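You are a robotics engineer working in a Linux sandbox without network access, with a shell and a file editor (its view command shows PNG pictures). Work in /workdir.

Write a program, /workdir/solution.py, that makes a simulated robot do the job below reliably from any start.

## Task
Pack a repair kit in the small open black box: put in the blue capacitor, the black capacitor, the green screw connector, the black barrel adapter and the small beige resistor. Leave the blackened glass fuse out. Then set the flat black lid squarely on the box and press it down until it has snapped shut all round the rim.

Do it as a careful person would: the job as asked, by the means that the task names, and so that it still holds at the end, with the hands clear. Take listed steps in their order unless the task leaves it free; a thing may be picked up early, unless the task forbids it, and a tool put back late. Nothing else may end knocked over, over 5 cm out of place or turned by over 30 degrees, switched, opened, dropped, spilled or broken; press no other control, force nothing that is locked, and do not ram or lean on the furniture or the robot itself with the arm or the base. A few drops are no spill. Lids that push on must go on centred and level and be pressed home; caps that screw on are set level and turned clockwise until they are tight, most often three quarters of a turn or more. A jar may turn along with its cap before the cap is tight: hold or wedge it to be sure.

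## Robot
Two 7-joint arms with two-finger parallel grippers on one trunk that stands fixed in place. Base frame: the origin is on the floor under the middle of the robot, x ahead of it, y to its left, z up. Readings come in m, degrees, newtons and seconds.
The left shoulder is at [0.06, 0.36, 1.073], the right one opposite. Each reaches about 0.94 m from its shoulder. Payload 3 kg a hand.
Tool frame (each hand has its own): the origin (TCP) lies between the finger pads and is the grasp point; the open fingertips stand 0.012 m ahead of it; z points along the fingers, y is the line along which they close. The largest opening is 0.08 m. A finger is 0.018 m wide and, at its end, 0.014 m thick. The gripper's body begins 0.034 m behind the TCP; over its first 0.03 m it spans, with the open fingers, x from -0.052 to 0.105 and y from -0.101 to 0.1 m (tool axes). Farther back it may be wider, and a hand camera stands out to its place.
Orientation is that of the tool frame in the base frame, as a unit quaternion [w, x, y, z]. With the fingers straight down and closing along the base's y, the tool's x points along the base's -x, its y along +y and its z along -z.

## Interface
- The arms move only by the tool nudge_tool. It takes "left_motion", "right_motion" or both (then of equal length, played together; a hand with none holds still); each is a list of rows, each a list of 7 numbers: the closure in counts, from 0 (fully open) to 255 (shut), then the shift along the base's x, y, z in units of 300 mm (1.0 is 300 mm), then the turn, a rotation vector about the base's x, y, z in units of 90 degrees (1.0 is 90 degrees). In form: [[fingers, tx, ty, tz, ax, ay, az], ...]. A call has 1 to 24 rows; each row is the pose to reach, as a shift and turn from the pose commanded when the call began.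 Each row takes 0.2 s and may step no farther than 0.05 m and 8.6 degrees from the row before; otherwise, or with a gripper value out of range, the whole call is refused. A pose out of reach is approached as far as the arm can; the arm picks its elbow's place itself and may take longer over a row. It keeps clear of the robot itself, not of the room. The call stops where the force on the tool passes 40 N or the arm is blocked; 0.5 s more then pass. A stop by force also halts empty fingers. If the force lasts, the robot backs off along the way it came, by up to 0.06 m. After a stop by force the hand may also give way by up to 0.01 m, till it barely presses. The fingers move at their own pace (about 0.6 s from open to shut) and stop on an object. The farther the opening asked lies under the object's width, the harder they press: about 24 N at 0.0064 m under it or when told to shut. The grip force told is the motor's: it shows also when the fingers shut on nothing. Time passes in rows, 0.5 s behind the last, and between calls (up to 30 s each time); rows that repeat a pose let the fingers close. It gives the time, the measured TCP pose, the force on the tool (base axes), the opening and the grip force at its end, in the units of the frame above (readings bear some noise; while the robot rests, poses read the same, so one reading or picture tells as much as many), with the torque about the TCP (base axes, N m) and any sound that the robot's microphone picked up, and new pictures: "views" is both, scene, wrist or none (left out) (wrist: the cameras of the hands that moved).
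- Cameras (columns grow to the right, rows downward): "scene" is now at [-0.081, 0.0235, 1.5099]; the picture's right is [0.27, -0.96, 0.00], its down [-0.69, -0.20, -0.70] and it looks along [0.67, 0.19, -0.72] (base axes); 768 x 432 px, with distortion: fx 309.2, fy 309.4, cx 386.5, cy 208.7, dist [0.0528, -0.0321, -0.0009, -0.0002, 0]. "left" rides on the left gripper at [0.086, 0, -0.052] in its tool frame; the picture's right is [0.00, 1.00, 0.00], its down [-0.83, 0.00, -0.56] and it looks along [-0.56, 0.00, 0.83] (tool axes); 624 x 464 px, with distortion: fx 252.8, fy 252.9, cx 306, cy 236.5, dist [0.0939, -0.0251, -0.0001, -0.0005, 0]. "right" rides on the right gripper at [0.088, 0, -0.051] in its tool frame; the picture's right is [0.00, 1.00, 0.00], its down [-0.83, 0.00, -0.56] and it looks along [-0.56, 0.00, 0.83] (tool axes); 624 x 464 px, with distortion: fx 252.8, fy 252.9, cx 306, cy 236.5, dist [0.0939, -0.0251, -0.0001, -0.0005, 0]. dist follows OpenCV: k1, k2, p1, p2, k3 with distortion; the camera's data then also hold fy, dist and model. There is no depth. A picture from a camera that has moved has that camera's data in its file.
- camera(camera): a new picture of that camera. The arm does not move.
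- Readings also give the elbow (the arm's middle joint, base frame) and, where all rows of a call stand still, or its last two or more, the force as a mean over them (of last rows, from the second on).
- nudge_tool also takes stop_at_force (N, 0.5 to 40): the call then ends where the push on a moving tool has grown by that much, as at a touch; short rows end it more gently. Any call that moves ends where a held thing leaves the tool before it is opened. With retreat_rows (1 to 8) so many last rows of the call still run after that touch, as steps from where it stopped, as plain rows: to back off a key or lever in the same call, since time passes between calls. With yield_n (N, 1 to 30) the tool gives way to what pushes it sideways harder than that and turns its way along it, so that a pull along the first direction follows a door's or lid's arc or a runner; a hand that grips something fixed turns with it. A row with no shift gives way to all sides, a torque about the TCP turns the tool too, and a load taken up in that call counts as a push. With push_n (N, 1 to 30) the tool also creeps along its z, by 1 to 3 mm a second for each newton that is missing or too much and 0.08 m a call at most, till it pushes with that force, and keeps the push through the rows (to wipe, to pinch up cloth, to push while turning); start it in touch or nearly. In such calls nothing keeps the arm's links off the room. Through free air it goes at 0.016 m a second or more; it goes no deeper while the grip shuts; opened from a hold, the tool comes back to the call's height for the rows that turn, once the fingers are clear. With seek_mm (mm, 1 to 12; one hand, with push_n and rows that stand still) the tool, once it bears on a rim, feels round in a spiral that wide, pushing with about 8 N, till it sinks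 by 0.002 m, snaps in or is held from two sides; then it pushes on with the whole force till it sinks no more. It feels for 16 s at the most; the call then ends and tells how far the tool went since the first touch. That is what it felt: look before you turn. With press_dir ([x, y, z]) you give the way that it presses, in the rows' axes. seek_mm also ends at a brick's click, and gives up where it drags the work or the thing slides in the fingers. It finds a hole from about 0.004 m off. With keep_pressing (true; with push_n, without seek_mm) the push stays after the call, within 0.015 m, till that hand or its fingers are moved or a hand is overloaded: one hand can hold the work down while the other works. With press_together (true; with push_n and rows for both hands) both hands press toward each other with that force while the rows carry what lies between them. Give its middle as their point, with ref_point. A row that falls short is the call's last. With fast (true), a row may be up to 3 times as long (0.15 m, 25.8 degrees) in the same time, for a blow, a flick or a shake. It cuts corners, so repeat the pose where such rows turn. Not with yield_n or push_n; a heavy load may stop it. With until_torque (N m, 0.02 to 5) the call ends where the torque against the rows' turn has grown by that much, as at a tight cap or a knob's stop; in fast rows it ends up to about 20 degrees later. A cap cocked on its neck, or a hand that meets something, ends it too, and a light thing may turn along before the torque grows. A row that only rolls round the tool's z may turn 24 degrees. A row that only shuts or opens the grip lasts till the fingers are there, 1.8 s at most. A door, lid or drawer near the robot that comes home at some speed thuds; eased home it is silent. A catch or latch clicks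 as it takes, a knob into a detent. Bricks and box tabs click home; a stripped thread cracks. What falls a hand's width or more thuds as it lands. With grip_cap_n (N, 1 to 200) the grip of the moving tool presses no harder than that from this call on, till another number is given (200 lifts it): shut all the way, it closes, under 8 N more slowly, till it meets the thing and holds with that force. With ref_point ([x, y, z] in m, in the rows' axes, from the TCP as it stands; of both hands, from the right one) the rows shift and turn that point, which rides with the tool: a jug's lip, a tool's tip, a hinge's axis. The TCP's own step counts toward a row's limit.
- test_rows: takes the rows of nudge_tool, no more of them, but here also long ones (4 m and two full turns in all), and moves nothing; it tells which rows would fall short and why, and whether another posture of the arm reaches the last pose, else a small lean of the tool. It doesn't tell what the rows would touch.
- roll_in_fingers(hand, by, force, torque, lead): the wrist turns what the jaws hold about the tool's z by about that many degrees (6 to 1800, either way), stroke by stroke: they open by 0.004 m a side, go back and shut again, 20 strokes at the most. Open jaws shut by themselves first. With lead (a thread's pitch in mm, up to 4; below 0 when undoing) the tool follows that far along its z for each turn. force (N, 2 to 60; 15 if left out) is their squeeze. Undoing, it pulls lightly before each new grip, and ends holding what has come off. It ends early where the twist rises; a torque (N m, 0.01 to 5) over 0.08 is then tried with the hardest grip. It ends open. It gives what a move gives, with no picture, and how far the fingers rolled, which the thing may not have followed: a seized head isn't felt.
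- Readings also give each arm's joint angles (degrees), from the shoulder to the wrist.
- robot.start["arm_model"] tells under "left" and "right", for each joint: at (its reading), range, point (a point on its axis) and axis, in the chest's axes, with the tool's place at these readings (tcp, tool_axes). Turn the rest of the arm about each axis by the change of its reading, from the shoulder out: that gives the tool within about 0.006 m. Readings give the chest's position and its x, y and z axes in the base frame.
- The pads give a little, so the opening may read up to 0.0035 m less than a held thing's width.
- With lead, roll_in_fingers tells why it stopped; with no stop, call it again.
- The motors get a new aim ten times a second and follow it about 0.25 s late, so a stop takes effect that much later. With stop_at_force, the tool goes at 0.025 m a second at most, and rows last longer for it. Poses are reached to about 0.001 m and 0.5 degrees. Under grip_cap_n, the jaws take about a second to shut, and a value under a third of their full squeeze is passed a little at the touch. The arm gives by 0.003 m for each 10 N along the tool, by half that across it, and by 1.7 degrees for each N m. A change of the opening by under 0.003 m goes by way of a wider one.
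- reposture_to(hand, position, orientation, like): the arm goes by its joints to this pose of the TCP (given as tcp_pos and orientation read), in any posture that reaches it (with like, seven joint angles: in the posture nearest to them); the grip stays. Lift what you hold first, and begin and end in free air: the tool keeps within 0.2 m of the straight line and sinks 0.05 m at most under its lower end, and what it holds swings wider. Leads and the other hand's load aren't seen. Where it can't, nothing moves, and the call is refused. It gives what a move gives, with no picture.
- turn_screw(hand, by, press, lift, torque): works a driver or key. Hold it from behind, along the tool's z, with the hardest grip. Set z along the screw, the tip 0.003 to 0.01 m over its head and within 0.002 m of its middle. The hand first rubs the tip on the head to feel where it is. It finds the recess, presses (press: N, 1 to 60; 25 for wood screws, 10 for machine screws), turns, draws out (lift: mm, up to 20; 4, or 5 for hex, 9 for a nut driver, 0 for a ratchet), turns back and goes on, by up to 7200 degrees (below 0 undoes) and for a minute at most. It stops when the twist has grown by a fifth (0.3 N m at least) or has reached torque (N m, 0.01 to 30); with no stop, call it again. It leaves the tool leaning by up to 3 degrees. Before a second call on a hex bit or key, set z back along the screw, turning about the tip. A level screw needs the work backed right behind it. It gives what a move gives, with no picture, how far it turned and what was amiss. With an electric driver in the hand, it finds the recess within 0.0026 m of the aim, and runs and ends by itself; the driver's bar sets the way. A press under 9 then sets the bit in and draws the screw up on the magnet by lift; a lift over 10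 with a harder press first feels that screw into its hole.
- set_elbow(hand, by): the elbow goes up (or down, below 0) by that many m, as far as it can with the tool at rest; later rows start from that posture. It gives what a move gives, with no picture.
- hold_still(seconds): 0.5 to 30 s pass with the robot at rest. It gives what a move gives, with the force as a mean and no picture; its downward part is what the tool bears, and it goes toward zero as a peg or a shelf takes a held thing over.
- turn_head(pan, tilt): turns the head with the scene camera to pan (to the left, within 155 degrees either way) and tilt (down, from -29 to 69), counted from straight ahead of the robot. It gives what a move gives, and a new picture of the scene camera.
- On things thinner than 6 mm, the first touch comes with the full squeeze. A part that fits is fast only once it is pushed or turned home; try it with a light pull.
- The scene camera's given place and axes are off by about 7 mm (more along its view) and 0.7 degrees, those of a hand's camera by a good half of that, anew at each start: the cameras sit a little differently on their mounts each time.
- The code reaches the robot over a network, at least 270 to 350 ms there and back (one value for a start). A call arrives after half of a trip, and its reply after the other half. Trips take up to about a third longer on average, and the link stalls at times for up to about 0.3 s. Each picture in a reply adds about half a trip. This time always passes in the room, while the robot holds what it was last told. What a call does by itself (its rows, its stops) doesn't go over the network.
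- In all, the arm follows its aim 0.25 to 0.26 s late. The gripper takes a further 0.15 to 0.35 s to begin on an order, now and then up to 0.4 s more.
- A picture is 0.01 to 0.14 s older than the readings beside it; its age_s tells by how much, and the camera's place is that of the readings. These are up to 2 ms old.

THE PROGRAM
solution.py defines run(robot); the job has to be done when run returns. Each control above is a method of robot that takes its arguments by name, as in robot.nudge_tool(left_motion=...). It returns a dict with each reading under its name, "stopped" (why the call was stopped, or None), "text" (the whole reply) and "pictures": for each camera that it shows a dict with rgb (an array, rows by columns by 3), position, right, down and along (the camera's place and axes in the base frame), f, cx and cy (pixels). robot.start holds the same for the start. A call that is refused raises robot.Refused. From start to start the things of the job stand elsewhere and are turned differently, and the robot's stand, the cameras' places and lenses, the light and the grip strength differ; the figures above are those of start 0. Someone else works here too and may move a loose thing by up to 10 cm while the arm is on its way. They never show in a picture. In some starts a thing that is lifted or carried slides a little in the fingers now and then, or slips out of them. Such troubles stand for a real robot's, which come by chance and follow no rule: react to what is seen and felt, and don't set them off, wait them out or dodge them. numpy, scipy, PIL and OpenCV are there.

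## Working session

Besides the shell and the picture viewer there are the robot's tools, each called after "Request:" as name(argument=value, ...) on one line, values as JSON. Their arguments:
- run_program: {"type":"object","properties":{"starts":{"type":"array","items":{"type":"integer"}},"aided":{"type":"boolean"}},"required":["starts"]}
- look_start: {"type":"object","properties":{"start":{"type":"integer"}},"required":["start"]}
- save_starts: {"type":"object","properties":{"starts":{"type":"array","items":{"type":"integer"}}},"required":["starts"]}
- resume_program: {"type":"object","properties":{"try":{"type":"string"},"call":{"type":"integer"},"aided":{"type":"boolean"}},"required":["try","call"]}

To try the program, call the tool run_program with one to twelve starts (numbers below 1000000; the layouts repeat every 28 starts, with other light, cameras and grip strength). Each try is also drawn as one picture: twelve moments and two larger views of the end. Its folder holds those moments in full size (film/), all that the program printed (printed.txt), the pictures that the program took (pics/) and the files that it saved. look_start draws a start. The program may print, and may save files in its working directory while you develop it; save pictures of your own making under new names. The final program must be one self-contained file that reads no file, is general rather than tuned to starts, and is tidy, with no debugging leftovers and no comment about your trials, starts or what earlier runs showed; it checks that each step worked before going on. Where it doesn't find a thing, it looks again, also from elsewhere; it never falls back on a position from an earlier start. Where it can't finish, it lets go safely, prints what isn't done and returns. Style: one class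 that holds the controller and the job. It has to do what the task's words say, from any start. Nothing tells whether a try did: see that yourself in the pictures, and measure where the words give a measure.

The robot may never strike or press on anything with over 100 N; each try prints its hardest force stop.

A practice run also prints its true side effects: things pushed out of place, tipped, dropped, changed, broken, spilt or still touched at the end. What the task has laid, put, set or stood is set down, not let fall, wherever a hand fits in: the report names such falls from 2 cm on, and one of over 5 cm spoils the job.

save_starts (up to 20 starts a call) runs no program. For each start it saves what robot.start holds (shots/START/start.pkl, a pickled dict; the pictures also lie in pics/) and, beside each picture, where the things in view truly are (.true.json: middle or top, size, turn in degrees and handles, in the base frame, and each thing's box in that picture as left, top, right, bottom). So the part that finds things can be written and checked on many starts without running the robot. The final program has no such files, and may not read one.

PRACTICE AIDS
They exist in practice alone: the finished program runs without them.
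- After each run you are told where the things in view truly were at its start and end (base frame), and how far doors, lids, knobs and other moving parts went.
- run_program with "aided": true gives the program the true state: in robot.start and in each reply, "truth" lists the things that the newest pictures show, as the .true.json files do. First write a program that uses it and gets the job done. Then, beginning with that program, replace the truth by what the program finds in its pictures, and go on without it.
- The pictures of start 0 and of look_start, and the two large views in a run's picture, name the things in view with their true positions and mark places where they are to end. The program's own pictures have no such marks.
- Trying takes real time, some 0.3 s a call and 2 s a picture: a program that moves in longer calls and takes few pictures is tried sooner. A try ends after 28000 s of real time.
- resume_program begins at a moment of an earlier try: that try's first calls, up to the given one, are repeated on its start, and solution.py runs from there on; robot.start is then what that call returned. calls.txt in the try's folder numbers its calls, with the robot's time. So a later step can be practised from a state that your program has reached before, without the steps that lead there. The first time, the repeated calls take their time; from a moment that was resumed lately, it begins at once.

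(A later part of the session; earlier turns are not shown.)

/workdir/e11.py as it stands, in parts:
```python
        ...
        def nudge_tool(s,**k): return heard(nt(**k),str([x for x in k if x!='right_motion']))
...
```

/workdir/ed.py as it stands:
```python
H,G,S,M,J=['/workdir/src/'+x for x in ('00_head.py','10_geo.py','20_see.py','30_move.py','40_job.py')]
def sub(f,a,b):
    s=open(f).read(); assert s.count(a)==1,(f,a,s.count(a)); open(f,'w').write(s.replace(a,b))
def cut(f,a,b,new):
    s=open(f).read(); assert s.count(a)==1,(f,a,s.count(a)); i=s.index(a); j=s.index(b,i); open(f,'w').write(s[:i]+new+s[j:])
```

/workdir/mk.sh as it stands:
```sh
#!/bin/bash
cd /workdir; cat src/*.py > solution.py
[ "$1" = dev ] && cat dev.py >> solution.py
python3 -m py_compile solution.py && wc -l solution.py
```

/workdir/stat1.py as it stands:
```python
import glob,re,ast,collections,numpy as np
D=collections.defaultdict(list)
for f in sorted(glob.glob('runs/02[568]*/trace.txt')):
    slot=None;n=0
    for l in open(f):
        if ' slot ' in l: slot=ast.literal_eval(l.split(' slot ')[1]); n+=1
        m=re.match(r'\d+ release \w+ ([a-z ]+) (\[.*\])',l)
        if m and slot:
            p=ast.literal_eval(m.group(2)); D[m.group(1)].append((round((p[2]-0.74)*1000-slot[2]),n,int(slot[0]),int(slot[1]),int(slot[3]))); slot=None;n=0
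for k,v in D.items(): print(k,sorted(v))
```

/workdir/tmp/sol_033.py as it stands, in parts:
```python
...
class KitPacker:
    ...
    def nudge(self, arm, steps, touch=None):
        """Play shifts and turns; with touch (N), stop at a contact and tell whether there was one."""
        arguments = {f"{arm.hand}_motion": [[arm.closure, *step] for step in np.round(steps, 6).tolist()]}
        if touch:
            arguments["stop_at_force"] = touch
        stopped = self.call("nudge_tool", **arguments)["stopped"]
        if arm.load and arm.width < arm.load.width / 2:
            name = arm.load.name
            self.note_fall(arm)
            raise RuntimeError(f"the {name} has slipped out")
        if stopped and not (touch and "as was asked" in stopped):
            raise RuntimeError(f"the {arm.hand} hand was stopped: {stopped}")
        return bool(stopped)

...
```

Request:
run_program(starts=[107,104,110,111,112,113,114,115,116,117], aided=true)

```text
start 107: the program ran to its end; ended at 294 s after 142 calls; force stops 0; side effects: none; picture: runs/034_start107/film.png
truly, at the start (base frame, m): capacitor middle [0.75, 0.187, 0.748], turned 0.0 degrees; project box middle [0.717, 0.043, 0.756], turned 179.0 degrees; capacitor middle [0.84, 0.188, 0.748], turned 0.0 degrees; screw connector middle [0.682, 0.301, 0.745], turned -105.0 degrees; barrel adapter middle [0.71, -0.038, 0.746], turned 0.0 degrees; small resistor middle [0.768, 0.226, 0.744], turned 178.0 degrees; project box lid middle [0.8, -0.12, 0.744], turned 0.0 degrees; microfibre cloth middle [0.811, 0.521, 0.743]
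truly, at the end (base frame, m): capacitor middle [0.682, 0.081, 0.752], turned 4.0 degrees; project box middle [0.684, 0.067, 0.756], turned -179.0 degrees; capacitor middle [0.68, 0.056, 0.752], turned 90.0 degrees; screw connector middle [0.646, 0.067, 0.749], turned -175.0 degrees; barrel adapter middle [0.709, 0.072, 0.751], turned -90.0 degrees; small resistor middle [0.663, 0.069, 0.754], turned -175.0 degrees; project box lid middle [0.684, 0.067, 0.778], turned 2.0 degrees; microfibre cloth middle [0.811, 0.521, 0.743]
The kit is packed and the lid is shut.
clock 293 cpu 21 pics 30

start 104: the program ran to its end; ended at 290 s after 134 calls; force stops 0; side effects: none; picture: runs/034_start104/film.png
truly, at the start (base frame, m): capacitor middle [0.75, 0.087, 0.748], turned 0.0 degrees; project box middle [0.617, 0.026, 0.756], turned -39.0 degrees; capacitor middle [0.84, 0.088, 0.748], turned 0.0 degrees; screw connector middle [0.704, -0.046, 0.745], turned 174.0 degrees; barrel adapter middle [0.71, -0.138, 0.746], turned 0.0 degrees; small resistor middle [0.644, 0.218, 0.744], turned -8.0 degrees; microfibre cloth middle [0.811, 0.421, 0.743]; project box lid middle [0.8, -0.22, 0.744], turned 0.0 degrees
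truly, at the end (base frame, m): capacitor middle [0.607, 0.013, 0.752], turned 52.0 degrees; project box middle [0.619, 0.03, 0.756], turned -39.0 degrees; capacitor middle [0.632, 0.042, 0.752], turned 50.0 degrees; screw connector middle [0.618, 0.026, 0.749], turned -130.0 degrees; barrel adapter middle [0.598, 0.047, 0.751], turned 51.0 degrees; small resistor middle [0.639, 0.014, 0.748], turned -38.0 degrees; microfibre cloth middle [0.811, 0.421, 0.743]; project box lid middle [0.619, 0.03, 0.778], turned -39.0 degrees
Setback: the black capacitor has been moved.
The kit is packed and the lid is shut.
clock 290 cpu 22 pics 29

start 110: the program ran to its end; ended at 311 s after 141 calls; force stops 0; side effects: none; picture: runs/034_start110/film.png
truly, at the start (base frame, m): capacitor middle [0.75, 0.087, 0.748], turned 0.0 degrees; project box middle [0.719, 0.176, 0.756], turned -150.0 degrees; capacitor middle [0.84, 0.088, 0.748], turned 0.0 degrees; screw connector middle [0.828, 0.04, 0.745], turned 30.0 degrees; barrel adapter middle [0.71, -0.138, 0.746], turned 0.0 degrees; small resistor middle [0.761, 0.02, 0.744], turned -174.0 degrees; project box lid middle [0.8, -0.22, 0.744], turned 0.0 degrees; microfibre cloth middle [0.811, 0.421, 0.743]
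truly, at the end (base frame, m): capacitor middle [0.672, -0.02, 0.752], turned 122.0 degrees; project box middle [0.688, -0.035, 0.756], turned -149.0 degrees; capacitor middle [0.693, -0.051, 0.752], turned 121.0 degrees; screw connector middle [0.685, -0.037, 0.749], turned 121.0 degrees; barrel adapter middle [0.708, -0.023, 0.751], turned -59.0 degrees; small resistor middle [0.663, -0.05, 0.748], turned 31.0 degrees; microfibre cloth middle [0.811, 0.421, 0.743]; project box lid middle [0.688, -0.035, 0.778], turned 31.0 degrees
Setback: the box has slipped out.
The kit is packed and the lid is shut.
clock 311 cpu 22 pics 30

start 111: the program ran to its end; ended at 341 s after 159 calls; force stops 0; side effects: none; picture: runs/034_start111/film.png
truly, at the start (base frame, m): capacitor middle [0.7, 0.187, 0.748], turned 0.0 degrees; project box middle [0.876, 0.081, 0.756], turned 82.0 degrees; capacitor middle [0.79, 0.188, 0.748], turned 0.0 degrees; screw connector middle [0.825, -0.061, 0.745], turned 49.0 degrees; barrel adapter middle [0.66, -0.038, 0.746], turned 0.0 degrees; small resistor middle [0.714, 0.327, 0.744], turned -25.0 degrees; project box lid middle [0.75, -0.12, 0.744], turned 0.0 degrees
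truly, at the end (base frame, m): capacitor middle [0.653, 0.085, 0.752], turned -9.0 degrees; project box middle [0.673, 0.087, 0.756], turned 82.0 degrees; capacitor middle [0.695, 0.081, 0.752], turned -9.0 degrees; screw connector middle [0.673, 0.086, 0.749], turned -9.0 degrees; barrel adapter middle [0.676, 0.113, 0.751], turned -9.0 degrees; small resistor middle [0.668, 0.062, 0.748], turned -98.0 degrees; microfibre cloth middle [0.761, 0.521, 0.743]; project box lid middle [0.673, 0.087, 0.778], turned 82.0 degrees
The kit is packed and the lid is shut.
clock 340 cpu 20 pics 32

start 112: the program ran to its end; ended at 300 s after 140 calls; force stops 0; side effects: none; picture: runs/034_start112/film.png
truly, at the start (base frame, m): capacitor middle [0.7, 0.187, 0.748], turned 0.0 degrees; project box middle [0.844, 0.043, 0.756], turned -178.0 degrees; capacitor middle [0.79, 0.188, 0.748], turned 0.0 degrees; screw connector middle [0.618, 0.054, 0.745], turned 4.0 degrees; barrel adapter middle [0.66, -0.038, 0.746], turned 0.0 degrees; small resistor middle [0.657, 0.046, 0.744], turned -44.0 degrees; project box lid middle [0.75, -0.12, 0.744], turned 0.0 degrees; blackened fuse middle [0.88, -0.03, 0.743], turned 0.0 degrees
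truly, at the end (base frame, m): capacitor middle [0.598, 0.166, 0.752], turned 93.0 degrees; project box middle [0.604, 0.148, 0.756], turned -178.0 degrees; capacitor middle [0.6, 0.129, 0.752], turned 92.0 degrees; screw connector middle [0.602, 0.15, 0.749], turned 92.0 degrees; barrel adapter middle [0.63, 0.15, 0.751], turned -87.0 degrees; small resistor middle [0.582, 0.147, 0.751], turned 2.0 degrees; project box lid middle [0.604, 0.148, 0.778], turned 2.0 degrees; microfibre cloth middle [0.761, 0.521, 0.743]
The kit is packed and the lid is shut.
clock 300 cpu 22 pics 29

start 113: the program ran to its end; ended at 304 s after 142 calls; force stops 1, the hardest at 40 N; side effects: none; picture: runs/034_start113/film.png
truly, at the start (base frame, m): capacitor middle [0.7, 0.137, 0.748], turned 0.0 degrees; project box middle [0.867, 0.095, 0.756], turned -82.0 degrees; capacitor middle [0.79, 0.138, 0.748], turned 0.0 degrees; screw connector middle [0.549, 0.25, 0.745], turned 162.0 degrees; barrel adapter middle [0.66, -0.088, 0.746], turned 0.0 degrees; small resistor middle [0.629, 0.113, 0.744], turned 150.0 degrees; microfibre cloth middle [0.761, 0.471, 0.743]; project box lid middle [0.75, -0.17, 0.744], turned 0.0 degrees
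truly, at the end (base frame, m): capacitor middle [0.689, 0.022, 0.752], turned 9.0 degrees; project box middle [0.708, 0.026, 0.756], turned -82.0 degrees; capacitor middle [0.727, 0.028, 0.752], turned 9.0 degrees; screw connector middle [0.708, 0.026, 0.749], turned -170.0 degrees; barrel adapter middle [0.705, 0.052, 0.751], turned 8.0 degrees; small resistor middle [0.712, -0.001, 0.748], turned -81.0 degrees; microfibre cloth middle [0.761, 0.471, 0.743]
Setback: the right hand was stopped: stopped in row 3 (right hand): the force on the tool passed its limit at 40 N (the readings are from after the stop); the commanded pose is now the measured one.
The kit is packed and the lid is shut.
clock 304 cpu 21 pics 31

start 114: the program ran to its end; ended at 289 s after 131 calls; force stops 0; side effects: none; picture: runs/034_start114/film.png
truly, at the start (base frame, m): capacitor middle [0.7, 0.137, 0.748], turned 0.0 degrees; project box middle [0.756, -0.032, 0.756], turned 172.0 degrees; capacitor middle [0.79, 0.138, 0.748], turned 0.0 degrees; screw connector middle [0.72, 0.195, 0.745], turned 133.0 degrees; barrel adapter middle [0.66, -0.088, 0.746], turned 0.0 degrees; small resistor middle [0.628, 0.082, 0.744], turned 98.0 degrees; project box lid middle [0.75, -0.17, 0.744], turned 0.0 degrees; blackened fuse middle [0.88, -0.08, 0.743], turned 0.0 degrees
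truly, at the end (base frame, m): capacitor middle [0.72, -0.011, 0.752], turned 81.0 degrees; project box middle [0.721, 0.006, 0.756], turned 172.0 degrees; capacitor middle [0.727, 0.028, 0.752], turned 81.0 degrees; screw connector middle [0.723, 0.008, 0.749], turned 82.0 degrees; barrel adapter middle [0.692, 0.007, 0.751], turned 83.0 degrees; small resistor middle [0.748, 0.002, 0.748], turned -8.0 degrees; microfibre cloth middle [0.761, 0.471, 0.743]
The kit is packed and the lid is shut.
clock 289 cpu 21 pics 28

start 115: the program ran to its end; ended at 288 s after 128 calls; force stops 0; side effects: none; picture: runs/034_start115/film.png
truly, at the start (base frame, m): capacitor middle [0.7, 0.087, 0.748], turned 0.0 degrees; project box middle [0.617, 0.059, 0.756], turned -21.0 degrees; capacitor middle [0.79, 0.088, 0.748], turned 0.0 degrees; screw connector middle [0.689, 0.213, 0.745], turned 52.0 degrees; barrel adapter middle [0.66, -0.138, 0.746], turned 0.0 degrees; small resistor middle [0.815, 0.169, 0.744], turned -100.0 degrees; project box lid middle [0.75, -0.22, 0.744], turned 0.0 degrees; blackened fuse middle [0.88, -0.13, 0.743], turned 0.0 degrees; microfibre cloth middle [0.761, 0.421, 0.743]
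truly, at the end (base frame, m): capacitor middle [0.612, 0.04, 0.752], turned 67.0 degrees; project box middle [0.619, 0.057, 0.756], turned -21.0 degrees; capacitor middle [0.627, 0.076, 0.752], turned 66.0 degrees; screw connector middle [0.619, 0.056, 0.749], turned 69.0 degrees; barrel adapter middle [0.594, 0.067, 0.751], turned 66.0 degrees; small resistor middle [0.644, 0.045, 0.748], turned 160.0 degrees; microfibre cloth middle [0.761, 0.421, 0.743]; project box lid middle [0.619, 0.057, 0.778], turned -21.0 degrees
The kit is packed and the lid is shut.
clock 288 cpu 20 pics 26

start 116: the program ran to its end; ended at 282 s after 124 calls; force stops 0; side effects: none; picture: runs/034_start116/film.png
truly, at the start (base frame, m): capacitor middle [0.7, 0.187, 0.748], turned 0.0 degrees; project box middle [0.566, -0.04, 0.756], turned -175.0 degrees; capacitor middle [0.79, 0.188, 0.748], turned 0.0 degrees; screw connector middle [0.797, 0.234, 0.745], turned 89.0 degrees; barrel adapter middle [0.66, -0.038, 0.746], turned 0.0 degrees; small resistor middle [0.645, 0.212, 0.744], turned 79.0 degrees; project box lid middle [0.75, -0.12, 0.744], turned 0.0 degrees; blackened fuse middle [0.88, -0.03, 0.743], turned 0.0 degrees
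truly, at the end (base frame, m): capacitor middle [0.56, -0.022, 0.752], turned 95.0 degrees; project box middle [0.567, -0.04, 0.756], turned -176.0 degrees; capacitor middle [0.562, -0.061, 0.752], turned 94.0 degrees; screw connector middle [0.563, -0.042, 0.749], turned 96.0 degrees; barrel adapter middle [0.592, -0.037, 0.751], turned -85.0 degrees; small resistor middle [0.538, -0.043, 0.748], turned 5.0 degrees; microfibre cloth middle [0.761, 0.521, 0.743]; project box lid middle [0.567, -0.04, 0.778], turned 4.0 degrees
The kit is packed and the lid is shut.
clock 282 cpu 21 pics 29

start 117: the program ran to its end; ended at 412 s after 171 calls; force stops 0; side effects: none; picture: runs/034_start117/film.png
truly, at the start (base frame, m): capacitor middle [0.7, 0.187, 0.748], turned 0.0 degrees; project box middle [0.676, 0.267, 0.756], turned 170.0 degrees; capacitor middle [0.79, 0.188, 0.748], turned 0.0 degrees; screw connector middle [0.531, 0.088, 0.745], turned 79.0 degrees; barrel adapter middle [0.66, -0.038, 0.746], turned 0.0 degrees; small resistor middle [0.866, 0.203, 0.744], turned 119.0 degrees; project box lid middle [0.75, -0.12, 0.744], turned 0.0 degrees; microfibre cloth middle [0.761, 0.521, 0.743]
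truly, at the end (base frame, m): capacitor middle [0.588, 0.165, 0.752], turned 83.0 degrees; project box middle [0.585, 0.181, 0.756], turned 173.0 degrees; capacitor middle [0.592, 0.2, 0.752], turned 83.0 degrees; screw connector middle [0.588, 0.181, 0.749], turned 84.0 degrees; barrel adapter middle [0.562, 0.191, 0.751], turned 82.0 degrees; small resistor middle [0.611, 0.178, 0.748], turned 172.0 degrees; project box lid middle [0.585, 0.181, 0.778], turned -7.0 degrees; microfibre cloth middle [0.761, 0.521, 0.743]
Setback: the box is no longer where it was.
The kit is packed and the lid is shut.
clock 411 cpu 26 pics 34
```

```bash
cd /workdir && grep -n -B14 -A14 "passed its limit\|force on the tool" runs/034_start113/trace.txt | cut -c1-260; python3 stat1.py >/dev/null; sed -i 's/02\[568\]/034/' stat1.py; python3 stat1.py; cat runs/034_start117/calls.txt | awk '{d=$2-p; p=$2; if (d>7) print $0, d}'
```

```text
blue capacitor [(-1, 1, -3, 19, 90), (-1, 1, -3, 19, 90), (0, 1, -3, 16, 270), (0, 1, -3, 18, 90), (0, 1, -3, 19, 90), (0, 1, -3, 19, 90), (0, 1, -3, 19, 270), (0, 1, -3, 19, 270), (2, 1, -3, 19, 90), (2, 1, -3, 19, 270)]
black capacitor [(-1, 1, -3, -19, 90), (0, 1, -3, -19, 90), (0, 1, -3, -19, 90), (0, 1, -3, -19, 90), (0, 1, -3, -19, 90), (0, 1, -3, -19, 90), (0, 1, -3, -19, 270), (0, 1, -3, -19, 270), (0, 1, -3, -15, 270), (4, 1, -3, -19, 270)]
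screw connector [(0, 1, -1, -1, 90), (0, 1, -1, -1, 270), (0, 1, -1, 0, 90), (0, 1, -1, 0, 90), (0, 1, -1, 0, 90), (0, 1, -1, 0, 90), (0, 1, -1, 0, 270), (0, 1, -1, 0, 270), (0, 1, -1, 1, 90), (1, 2, -34, 0, 180)]
barrel adapter [(-1, 1, 30, 0, 180), (-1, 1, 31, 0, 0), (-1, 1, 31, 0, 180), (0, 1, 30, 0, 0), (0, 1, 30, 0, 0), (0, 1, 31, 0, 0), (0, 1, 31, 0, 180), (0, 1, 31, 0, 180), (0, 1, 33, 0, 180), (1, 1, 33, 0, 180)]
resistor [(-10, 1, -31, 0, 0), (-1, 1, -27, 0, 180), (0, 1, -28, 0, 0), (0, 1, -28, 0, 0), (0, 1, -28, 0, 180), (0, 1, -27, 0, 180), (0, 1, -27, 0, 180), (1, 1, -31, 0, 0), (2, 1, -27, 0, 0), (11, 1, -27, 0, 180), (14, 2, -24, 0, 0)]
110 271.8 s nudge_tool 7.1
```

```bash
cd /workdir && grep -n -B16 -A14 "RECOVER" runs/034_start113/trace.txt | cut -c1-260; echo; grep -n "resistor\|slot\|RECOVER" runs/034_start117/trace.txt | cut -c1-200 | tail -22
```

```text
1-9 calib right True [3.3296, -2.0167, 1.3987]
2-20   call [] stopped in row 3 (right hand): the force 3 [0.6449, -0.1554, 0.7522, 169.217, -0.3421, 0.0323] [-0.5, 0.1, 0.8] 0.0197
3:20 RECOVER
4-20 release right None [0.6449, -0.1554, 0.7522, 169.217, -0.3421, 0.0323]
5-28 calib right True [3.3998, -1.9669, 1.1827]
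6-39   call [] stopped in row 3 (right hand): the force 3 [0.7282, -0.0763, 0.7524, 173.0044, -0.2218, 0.1284] [-0.3, 0.2, 0.7] 0.0206
7-43   call [] stopped in row 9 (right hand): the force 2.5 [0.7279, -0.0766, 0.7522, 173.0044, -0.2218, 0.1284] [0.6, -0.4, 0.3] 0.0202
8-43 table 0.7437 0.7399
9-43   scan 5 lid:e2.9,0.0,-0.1 box:e3.9,1.1,-0.2 fuse:e4.0,4.1,0.0 barre:e2.5,5.7,0.0 [1, 62, 28, 76, -33, 49, -133]
10-43   scan 5 box:e2.9,2.7,-0.1 lid:e2.1,1.0,-0.2 fuse:e2.7,-2.9,0.0 [1, 62, 28, 76, -33, 49, -133]
11-58 calib left True [0.0976, -1.2803, 3.0128]
12-58   scan 7 box:e-0.8,1.9,-0.3 blue :e-1.1,2.1,0.0 screw:e-2.8,2.8,-6.0 resis:e-1.2,1.5,3.0 fuse:e-1.0,-3.1,0.0 black:e-0.7,0.9,0.0 barre:e-0.7,7.2,0.0 [22, 47, 11, 76, -52, 50, -87]
13-58   scan 7 box:e-0.2,1.5,-0.3 blue :e-0.4,1.3,3.0 fuse:e-0.4,-3.1,-3.0 black:e-0.4,0.1,0.0 [22, 47, 11, 76, -52, 50, -87]
14-62   scan 8 box:e-1.1,0.6,-0.2 fuse:e-0.8,-5.9,0.0 [15, 57, 10, 68, -53, 39, -99]
15-62 grasp box left [0.8592, 0.1436, 0.7719, -172.151, 24.0, 0.0] skew 0 open 0.018 w 0.0025
16-65   scan 9 box:e-1.0,0.2,-0.5 [2, 64, 20, 67, -47, 34, -128]
17-70 took box 0.0026 [0.0638, -0.8335, 0.0]

21:88 slot [-3.0, 19.5, 21.0243, 90.0]
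28:116 slot [-3.0, -19.5, 19.3249, 90.0]
35:145 slot [-1.5, 0.0, 18.6497, 90.0]
43:176 slot [33.0, 0.0, 17.3996, 180.0]
48:197 grasp resistor left [0.8649, 0.2056, 0.7562, 117.0, 45.0, 0.0] skew 0 open 0.02 w 0.009
50:216 took resistor 0.0081 [-0.5512, -0.0528, -0.6492]
51:216 slot [-31.5, 0.0, 26.0369, 0.0]
53:230 RECOVER
56:248 release left resistor [0.8634, 0.205, 0.7557, 116.898, 44.7015, 0.4525]
59:264 grasp resistor left [0.8633, 0.2046, 0.7562, 117.0, 45.0, 0.0] skew 0 open 0.02 w 0.009
61:282 took resistor 0.0081 [0.41, 0.2517, -1.2492]
62:282 slot [-31.5, 0.0, 25.4997, 0.0]
65:304 release left resistor [0.6179, 0.177, 0.766, -189.2909, 0.4289, -0.3797]
```

```bash
cd /workdir && head -16 runs/034_start113/calls.txt; cat > solution.py <<'E'
import numpy as np
def run(robot):
    r=robot.start; z=r["right_tcp_pos"][2]; print(z)
    def go(dz,n,**k):
        return robot.nudge_tool(right_motion=[[191,0,0,dz*(i+1)/n/0.3,0,0,0] for i in range(n)],**k)
    first=True
    for step in (0.003,0.002):
      for gap in (0.012,0.006,0.004,0.003,0.002,0.001,0.0,-0.001):
        d=0.7522+gap-r["right_tcp_pos"][2]
        if d<-0.03: r=go(d+0.02,8); d=0.7522+gap-r["right_tcp_pos"][2]
        r=go(0.7522+0.012-r["right_tcp_pos"][2],3)
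        if gap<0.012:
            n=max(1,round((0.012-gap)/step)); r=go(gap-0.012,n,stop_at_force=3)
        a=(r["right_tcp_pos"][2],r["right_ft_force"][2],bool(r["stopped"]))
        r=go(-10*step,10,stop_at_force=3)
        print(step,gap,a,r["right_tcp_pos"][2],r["stopped"][:95])
E
```

```text
1 2.2 s nudge_tool
2 6.8 s nudge_tool
3 7.1 s camera
4 9.4 s nudge_tool
5 9.8 s camera
6 13.0 s nudge_tool
7 13.3 s camera
8 19.2 s nudge_tool
9 20.4 s nudge_tool
10 21.5 s nudge_tool
11 23.1 s nudge_tool
12 25.9 s nudge_tool
13 26.2 s camera
14 28.4 s nudge_tool
15 28.8 s camera
16 31.4 s nudge_tool
```

Request:
resume_program(try="034_start113", call=7)

```text
start 113: the program ran to its end; ended at 87 s after 47 calls; force stops 0; side effects: none; picture: runs/035_start113/film.png
truly, at the start (base frame, m): capacitor middle [0.7, 0.137, 0.748], turned 0.0 degrees; project box middle [0.867, 0.095, 0.756], turned -82.0 degrees; capacitor middle [0.79, 0.138, 0.748], turned 0.0 degrees; screw connector middle [0.549, 0.25, 0.745], turned 162.0 degrees; barrel adapter middle [0.66, -0.088, 0.746], turned 0.0 degrees; small resistor middle [0.629, 0.113, 0.744], turned 150.0 degrees; microfibre cloth middle [0.761, 0.471, 0.743]; project box lid middle [0.75, -0.17, 0.744], turned 0.0 degrees
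truly, at the end (base frame, m): capacitor middle [0.7, 0.137, 0.748], turned 0.0 degrees; project box middle [0.867, 0.095, 0.756], turned -82.0 degrees; capacitor middle [0.79, 0.138, 0.748], turned 0.0 degrees; screw connector middle [0.549, 0.25, 0.745], turned 162.0 degrees; barrel adapter middle [0.66, -0.088, 0.746], turned 0.0 degrees; small resistor middle [0.629, 0.113, 0.744], turned 150.0 degrees; project box lid middle [0.75, -0.17, 0.744], turned 0.0 degrees; blackened fuse middle [0.88, -0.08, 0.743], turned 0.0 degrees; microfibre cloth middle [0.761, 0.471, 0.743]
0.8262
0.003 0.012 (0.7637, -0.4, False) 0.7522 stopped in row 6 (right hand): the force on the tool changed by as much as was asked; the comma
0.003 0.006 (0.7581, 0.1, False) 0.7525 stopped in row 4 (right hand): the force on the tool changed by as much as was asked; the comma
0.003 0.004 (0.756, 0.3, False) 0.7521 stopped in row 3 (right hand): the force on the tool changed by as much as was asked; the comma
0.003 0.003 (0.7552, -0.5, False) 0.7525 stopped in row 3 (right hand): the force on the tool changed by as much as was asked; the comma
0.003 0.002 (0.7542, 0.4, False) 0.7526 stopped in row 3 (right hand): the force on the tool changed by as much as was asked; the comma
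0.003 0.001 (0.7533, -0.9, False) 0.7525 stopped in row 2 (right hand): the force on the tool changed by as much as was asked; the comma
0.003 0.0 (0.7525, 0.0, False) 0.7524 stopped in row 2 (right hand): the force on the tool changed by as much as was asked; the comma
0.003 -0.001 (0.7522, 2.7, False) 0.7522 stopped in row 2 (right hand): the force on the tool changed by as much as was asked; the comma
0.002 0.012 (0.7643, -1.1, False) 0.7522 stopped in row 8 (right hand): the force on the tool changed by as much as was asked; the comma
0.002 0.006 (0.7589, -0.3, False) 0.7523 stopped in row 5 (right hand): the force on the tool changed by as much as was asked; the comma
0.002 0.004 (0.7564, 0.3, False) 0.7524 stopped in row 4 (right hand): the force on the tool changed by as much as was asked; the comma
0.002 0.003 (0.7553, 0.4, False) 0.7526 stopped in row 4 (right hand): the force on the tool changed by as much as was asked; the comma
0.002 0.002 (0.7543, -0.4, False) 0.7522 stopped in row 3 (right hand): the force on the tool changed by as much as was asked; the comma
0.002 0.001 (0.7532, 0.1, False) 0.7524 stopped in row 2 (right hand): the force on the tool changed by as much as was asked; the comma
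0.002 0.0 (0.7524, 0.2, False) 0.7524 stopped in row 2 (right hand): the force on the tool changed by as much as was asked; the comma
0.002 -0.001 (0.7523, -0.1, True) 0.7523 stopped in row 2 (right hand): the force on the tool changed by as much as was asked; the comma
```

```bash
cd /workdir && cat > solution.py <<'E'
import numpy as np
def run(robot):
    r=robot.start; rng=np.random.default_rng(0)
    def go(dz,n,**k):
        return robot.nudge_tool(right_motion=[[191,0,0,dz*(i+1)/n/0.3,0,0,0] for i in range(n)],**k)
    r=go(0.762-r["right_tcp_pos"][2],6)
    for step in (0.005,0.003,0.002):
      hard=[]
      for i in range(120):
        gap=rng.uniform(0.001,0.007)
        r=go(0.7523+gap-r["right_tcp_pos"][2],1)
        r=go(-10*step,10,stop_at_force=3)
        if 'limit' in r["stopped"]: hard.append((round(gap,4),r["stopped"][:90]))
      print(step,len(hard),hard[:4])
E
```

```text
(no output)
```

Request:
resume_program(try="034_start113", call=7)

```text
start 113: the program ran to its end; ended at 943 s after 721 calls; force stops 46, the hardest at 40 N; side effects: none; picture: runs/036_start113/film.png
truly, at the start (base frame, m): capacitor middle [0.7, 0.137, 0.748], turned 0.0 degrees; project box middle [0.867, 0.095, 0.756], turned -82.0 degrees; capacitor middle [0.79, 0.138, 0.748], turned 0.0 degrees; screw connector middle [0.549, 0.25, 0.745], turned 162.0 degrees; barrel adapter middle [0.66, -0.088, 0.746], turned 0.0 degrees; small resistor middle [0.629, 0.113, 0.744], turned 150.0 degrees; microfibre cloth middle [0.761, 0.471, 0.743]; project box lid middle [0.75, -0.17, 0.744], turned 0.0 degrees
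truly, at the end (base frame, m): capacitor middle [0.7, 0.137, 0.748], turned 0.0 degrees; project box middle [0.867, 0.095, 0.756], turned -82.0 degrees; capacitor middle [0.79, 0.138, 0.748], turned 0.0 degrees; screw connector middle [0.549, 0.25, 0.745], turned 162.0 degrees; barrel adapter middle [0.66, -0.088, 0.746], turned 0.0 degrees; small resistor middle [0.629, 0.113, 0.744], turned 150.0 degrees; project box lid middle [0.75, -0.17, 0.744], turned 0.0 degrees; blackened fuse middle [0.88, -0.08, 0.743], turned 0.0 degrees; microfibre cloth middle [0.761, 0.471, 0.743]
0.005 26 [(0.0048, 'stopped in row 3 (right hand): the force on the tool passed its limit at 40 N (the reading'), (0.0066, 'stopped in row 3 (right hand): the force on the tool passed its limit at 40 N (the reading'), (0.0012, 'stopped in row 2 (right hand): the force on the tool passed its limit at 40 N (the reading'), (0.0035, 'stopped in row 3 (right hand): the force on the tool passed its limit at 40 N (the reading')]
0.003 17 [(0.0031, 'stopped in row 3 (right hand): the force on the tool passed its limit at 40 N (the reading'), (0.0044, 'stopped in row 4 (right hand): the force on the tool passed its limit at 40 N (the reading'), (0.0026, 'stopped in row 3 (right hand): the force on the tool passed its limit at 40 N (the reading'), (0.0024, 'stopped in row 3 (right hand): the force on the tool passed its limit at 40 N (the reading')]
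0.002 3 [(0.0016, 'stopped in row 3 (right hand): the force on the tool passed its limit at 40 N (the reading'), (0.0052, 'stopped in row 5 (right hand): the force on the tool passed its limit at 40 N (the reading'), (0.0043, 'stopped in row 5 (right hand): the force on the tool passed its limit at 40 N (the reading')]
```

```bash
cd /workdir && grep -h " table " runs/0[23]*/trace.txt | awk '{print ($3-$4)*1000}' | sort -n | awk '{a[NR]=$1} END{print NR, a[1],a[2],a[int(NR/2)],a[NR-1],a[NR]}'; sed -i 's/for step in (0.005,0.003,0.002):/for step in (0.0012,):/; s/range(120)/range(200)/; s/rng.uniform(0.001,0.007)/rng.uniform(0.001,0.005)/' solution.py; cat solution.py; grep -n -A16 "def feel_table" src/*.py
```

```text
50 -7.4 -7.1 4 19.9 21
import numpy as np
def run(robot):
    r=robot.start; rng=np.random.default_rng(0)
    def go(dz,n,**k):
        return robot.nudge_tool(right_motion=[[191,0,0,dz*(i+1)/n/0.3,0,0,0] for i in range(n)],**k)
    r=go(0.762-r["right_tcp_pos"][2],6)
    for step in (0.0012,):
      hard=[]
      for i in range(200):
        gap=rng.uniform(0.001,0.005)
        r=go(0.7523+gap-r["right_tcp_pos"][2],1)
        r=go(-10*step,10,stop_at_force=3)
        if 'limit' in r["stopped"]: hard.append((round(gap,4),r["stopped"][:90]))
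      print(step,len(hard),hard[:4])
src/30_move.py:202:    def feel_table(self, arm, view):
src/30_move.py-203-        """Find the table's exact height by touching a bare spot near the middle of a view."""
src/30_move.py-204-        room = ndimage.distance_transform_edt(view.wood)
src/30_move.py-205-        rows, columns = np.indices(room.shape)
src/30_move.py-206-        merit = np.minimum(room, 45) - 0.1 * np.hypot(columns - view.lens[0, 2], rows - view.lens[1, 2])
src/30_move.py-207-        spot = self.unproject(view, np.unravel_index(merit.argmax(), merit.shape)[::-1], self.table)[0]
src/30_move.py-208-        pose = np.r_[spot + self.TIP * self.UP, self.bearing(arm, spot) - 150 * arm.side, 0, 0]
src/30_move.py-209-        self.travel(arm, pose + 0.07 * self.RISE, 0.02)
src/30_move.py-210-        if self.bare(self.look(arm), "resistor", np.r_[spot, pose[3] + 90]) < 0.8:
src/30_move.py-211-            raise RuntimeError("the spot to feel the table at is not bare")
src/30_move.py-212-        if not self.move(arm, pose - 0.04 * self.RISE, 0.003, touch=3):
src/30_move.py-213-            raise RuntimeError("the table is not where it seemed to be")
src/30_move.py-214-        self.move(arm, arm.pose + 0.004 * self.RISE)
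src/30_move.py-215-        if not self.move(arm, arm.pose - 0.008 * self.RISE, 0.0008, touch=2.5):
src/30_move.py-216-            raise RuntimeError("the table is not where it was felt")
src/30_move.py-217-        self.table = arm.pose[2] - self.TIP - 0.0003
src/30_move.py-218-
```

Request:
resume_program(try="034_start113", call=7)

```text
start 113: the program ran to its end; ended at 598 s after 401 calls; force stops 3, the hardest at 40 N; side effects: none; picture: runs/037_start113/film.png
truly, at the start (base frame, m): capacitor middle [0.7, 0.137, 0.748], turned 0.0 degrees; project box middle [0.867, 0.095, 0.756], turned -82.0 degrees; capacitor middle [0.79, 0.138, 0.748], turned 0.0 degrees; screw connector middle [0.549, 0.25, 0.745], turned 162.0 degrees; barrel adapter middle [0.66, -0.088, 0.746], turned 0.0 degrees; small resistor middle [0.629, 0.113, 0.744], turned 150.0 degrees; microfibre cloth middle [0.761, 0.471, 0.743]; project box lid middle [0.75, -0.17, 0.744], turned 0.0 degrees
truly, at the end (base frame, m): capacitor middle [0.7, 0.137, 0.748], turned 0.0 degrees; project box middle [0.867, 0.095, 0.756], turned -82.0 degrees; capacitor middle [0.79, 0.138, 0.748], turned 0.0 degrees; screw connector middle [0.549, 0.25, 0.745], turned 162.0 degrees; barrel adapter middle [0.66, -0.088, 0.746], turned 0.0 degrees; small resistor middle [0.629, 0.113, 0.744], turned 150.0 degrees; project box lid middle [0.75, -0.17, 0.744], turned 0.0 degrees; blackened fuse middle [0.88, -0.08, 0.743], turned 0.0 degrees; microfibre cloth middle [0.761, 0.471, 0.743]
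0.0012 3 [(0.0035, 'stopped in row 5 (right hand): the force on the tool passed its limit at 40 N (the reading'), (0.0027, 'stopped in row 4 (right hand): the force on the tool passed its limit at 40 N (the reading'), (0.0025, 'stopped in row 5 (right hand): the force on the tool passed its limit at 40 N (the reading')]
```

```bash
cd /workdir && python3 - <<'E'
import sys; sys.path.insert(0,'/workdir')
from ed import *
sub(M,'pose - 0.04 * self.RISE, 0.003, touch=3)','pose - 0.04 * self.RISE, 0.0015, touch=3)')
sub(M,'not (touch and "as was asked" in stopped)','not (touch and "the force on the tool" in stopped)')
E
./mk.sh && awk 'length>120' solution.py | wc -l && diff tmp/sol_033.py solution.py
```

```text
1146 solution.py
0
25c25
<              "screw connector": (-0.004, 0.0, 90), "barrel adapter": (0.022, 0.0, 0),
---
>              "screw connector": (-0.001, 0.0, 90), "barrel adapter": (0.032, 0.0, 0),
43a44,45
>     # What tells a thing's ends apart: x, z, length and width of a patch round the knob or the tip.
>     MARKS = {"lid": (-0.025, 0.0063, 0.0234, 0.03), "barrel adapter": (0.0205, 0.0063, 0.007, 0.008)}
131,132c133,134
<                   for size in (shape.span, shape.size[1]))
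<         return self.cuboid(xs, ys, (0, shape.size[2]))
---
>                   for size in (shape.ends, shape.size[1]))
>         return self.cuboid(xs + (shape.span - shape.ends) / 2, ys, (0, shape.size[2]))
508,512c510,514
<     def orient_lid(self, view):
<         """Turn the lid's own frame so that its knob lies where the view shows it."""
<         length, width = self.KNOB.size
<         area = self.cuboid(self.KNOB.x + np.linspace(-0.65, 0.65, 40) * length,
<                            np.linspace(-0.65, 0.65, 40) * width, [0.7 * self.KNOB.top])
---
>     def orient(self, name, view):
>         """Turn a thing's own frame so that its mark lies where the view shows it."""
>         x, z, length, width = self.MARKS[name]
>         span = np.linspace(-0.5, 0.5, 40)
>         area = self.cuboid(x + span * length, span * width, [z])
518,519c520,521
<         place = self.places["lid"]
<         self.places["lid"] = max(place, np.r_[place[:3], place[3] + 180, -place[4:]], key=roughness)
---
>         place = self.places[name]
>         self.places[name] = max(place, np.r_[place[:3], place[3] + 180, -place[4:]], key=roughness)
555c557
<         if stopped and not (touch and "as was asked" in stopped):
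---
>         if stopped and not (touch and "the force on the tool" in stopped):
732c734
<         if not self.move(arm, pose - 0.04 * self.RISE, 0.003, touch=3):
---
>         if not self.move(arm, pose - 0.04 * self.RISE, 0.0015, touch=3):
760,762c762,764
<         ways = [(skew, skew, width, width, length, abs(skew) / 8 + 3 * name.endswith("capacitor"))
<                 for skew in range(-48, 49, 12)]
<         ways.append((90, 0, shape.ends, shape.span, width, 1 + 600 * (shape.span - length)))
---
>         across, endwise = (3, 1) if name.endswith("capacitor") else (0, 4)
>         ways = [(skew, skew, width, width, length, across + abs(skew) / 8) for skew in range(-48, 49, 12)]
>         ways.append((90, 0, shape.ends, shape.span, width, endwise + 350 * (shape.span - length)))
878,879c880,881
<         if name == "lid":
<             self.orient_lid(view)
---
>         if name in self.MARKS:
>             self.orient(name, view)
940c942,945
<         """The best place of the hand, in the box's frame, for setting the held part down."""
---
>         """The best place of the hand, in the box's frame, for setting the held part down.
> 
>         Once a spot has proved to be blocked, one nearer to an end of the box is preferred.
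>         """
944,945c949,952
<         spots = self.cuboid(np.arange(-0.036, 0.0361, 0.0015), np.arange(-0.024, 0.0241, 0.002), [0])
<         options = []
---
>         spots = self.cuboid(np.arange(-0.036, 0.0361, 0.0015), np.arange(-0.024, 0.0241, 0.0015), [0])
>         suited, options = np.array(self.PARTS[name]), []
>         if failed:
>             suited[0] = np.copysign(cavity[0], suited[0])
957,958c964,965
<             askew = abs(self.wrap(np.degrees(np.arctan2(y, x)) - self.PARTS[name][2], 180)) / 90
<             costs = (6000 * np.maximum(0.0025 * (1 + len(failed)) - to_walls, 0)
---
>             askew = abs(self.wrap(np.degrees(np.arctan2(y, x)) - suited[2], 180)) / 90
>             costs = (6000 * np.maximum(0.0025 * max(len(failed), 1) - to_walls, 0)
960c967
<                      + 300 * self.apart(slots + body.mean(0), np.array(self.PARTS[name]))
---
>                      + 300 * self.apart(slots + body.mean(0), suited)
996c1003,1004
<             if arm.pose[2] - pose[2] < highest:
---
>             in_the_way = abs(slot[0]) < 0.012 and not failed  # a heap in the middle would bar the fingers
>             if arm.pose[2] - pose[2] < (0.006 if in_the_way else highest):
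1040c1048
<         self.orient_lid(view)
---
>         self.orient("lid", view)
```

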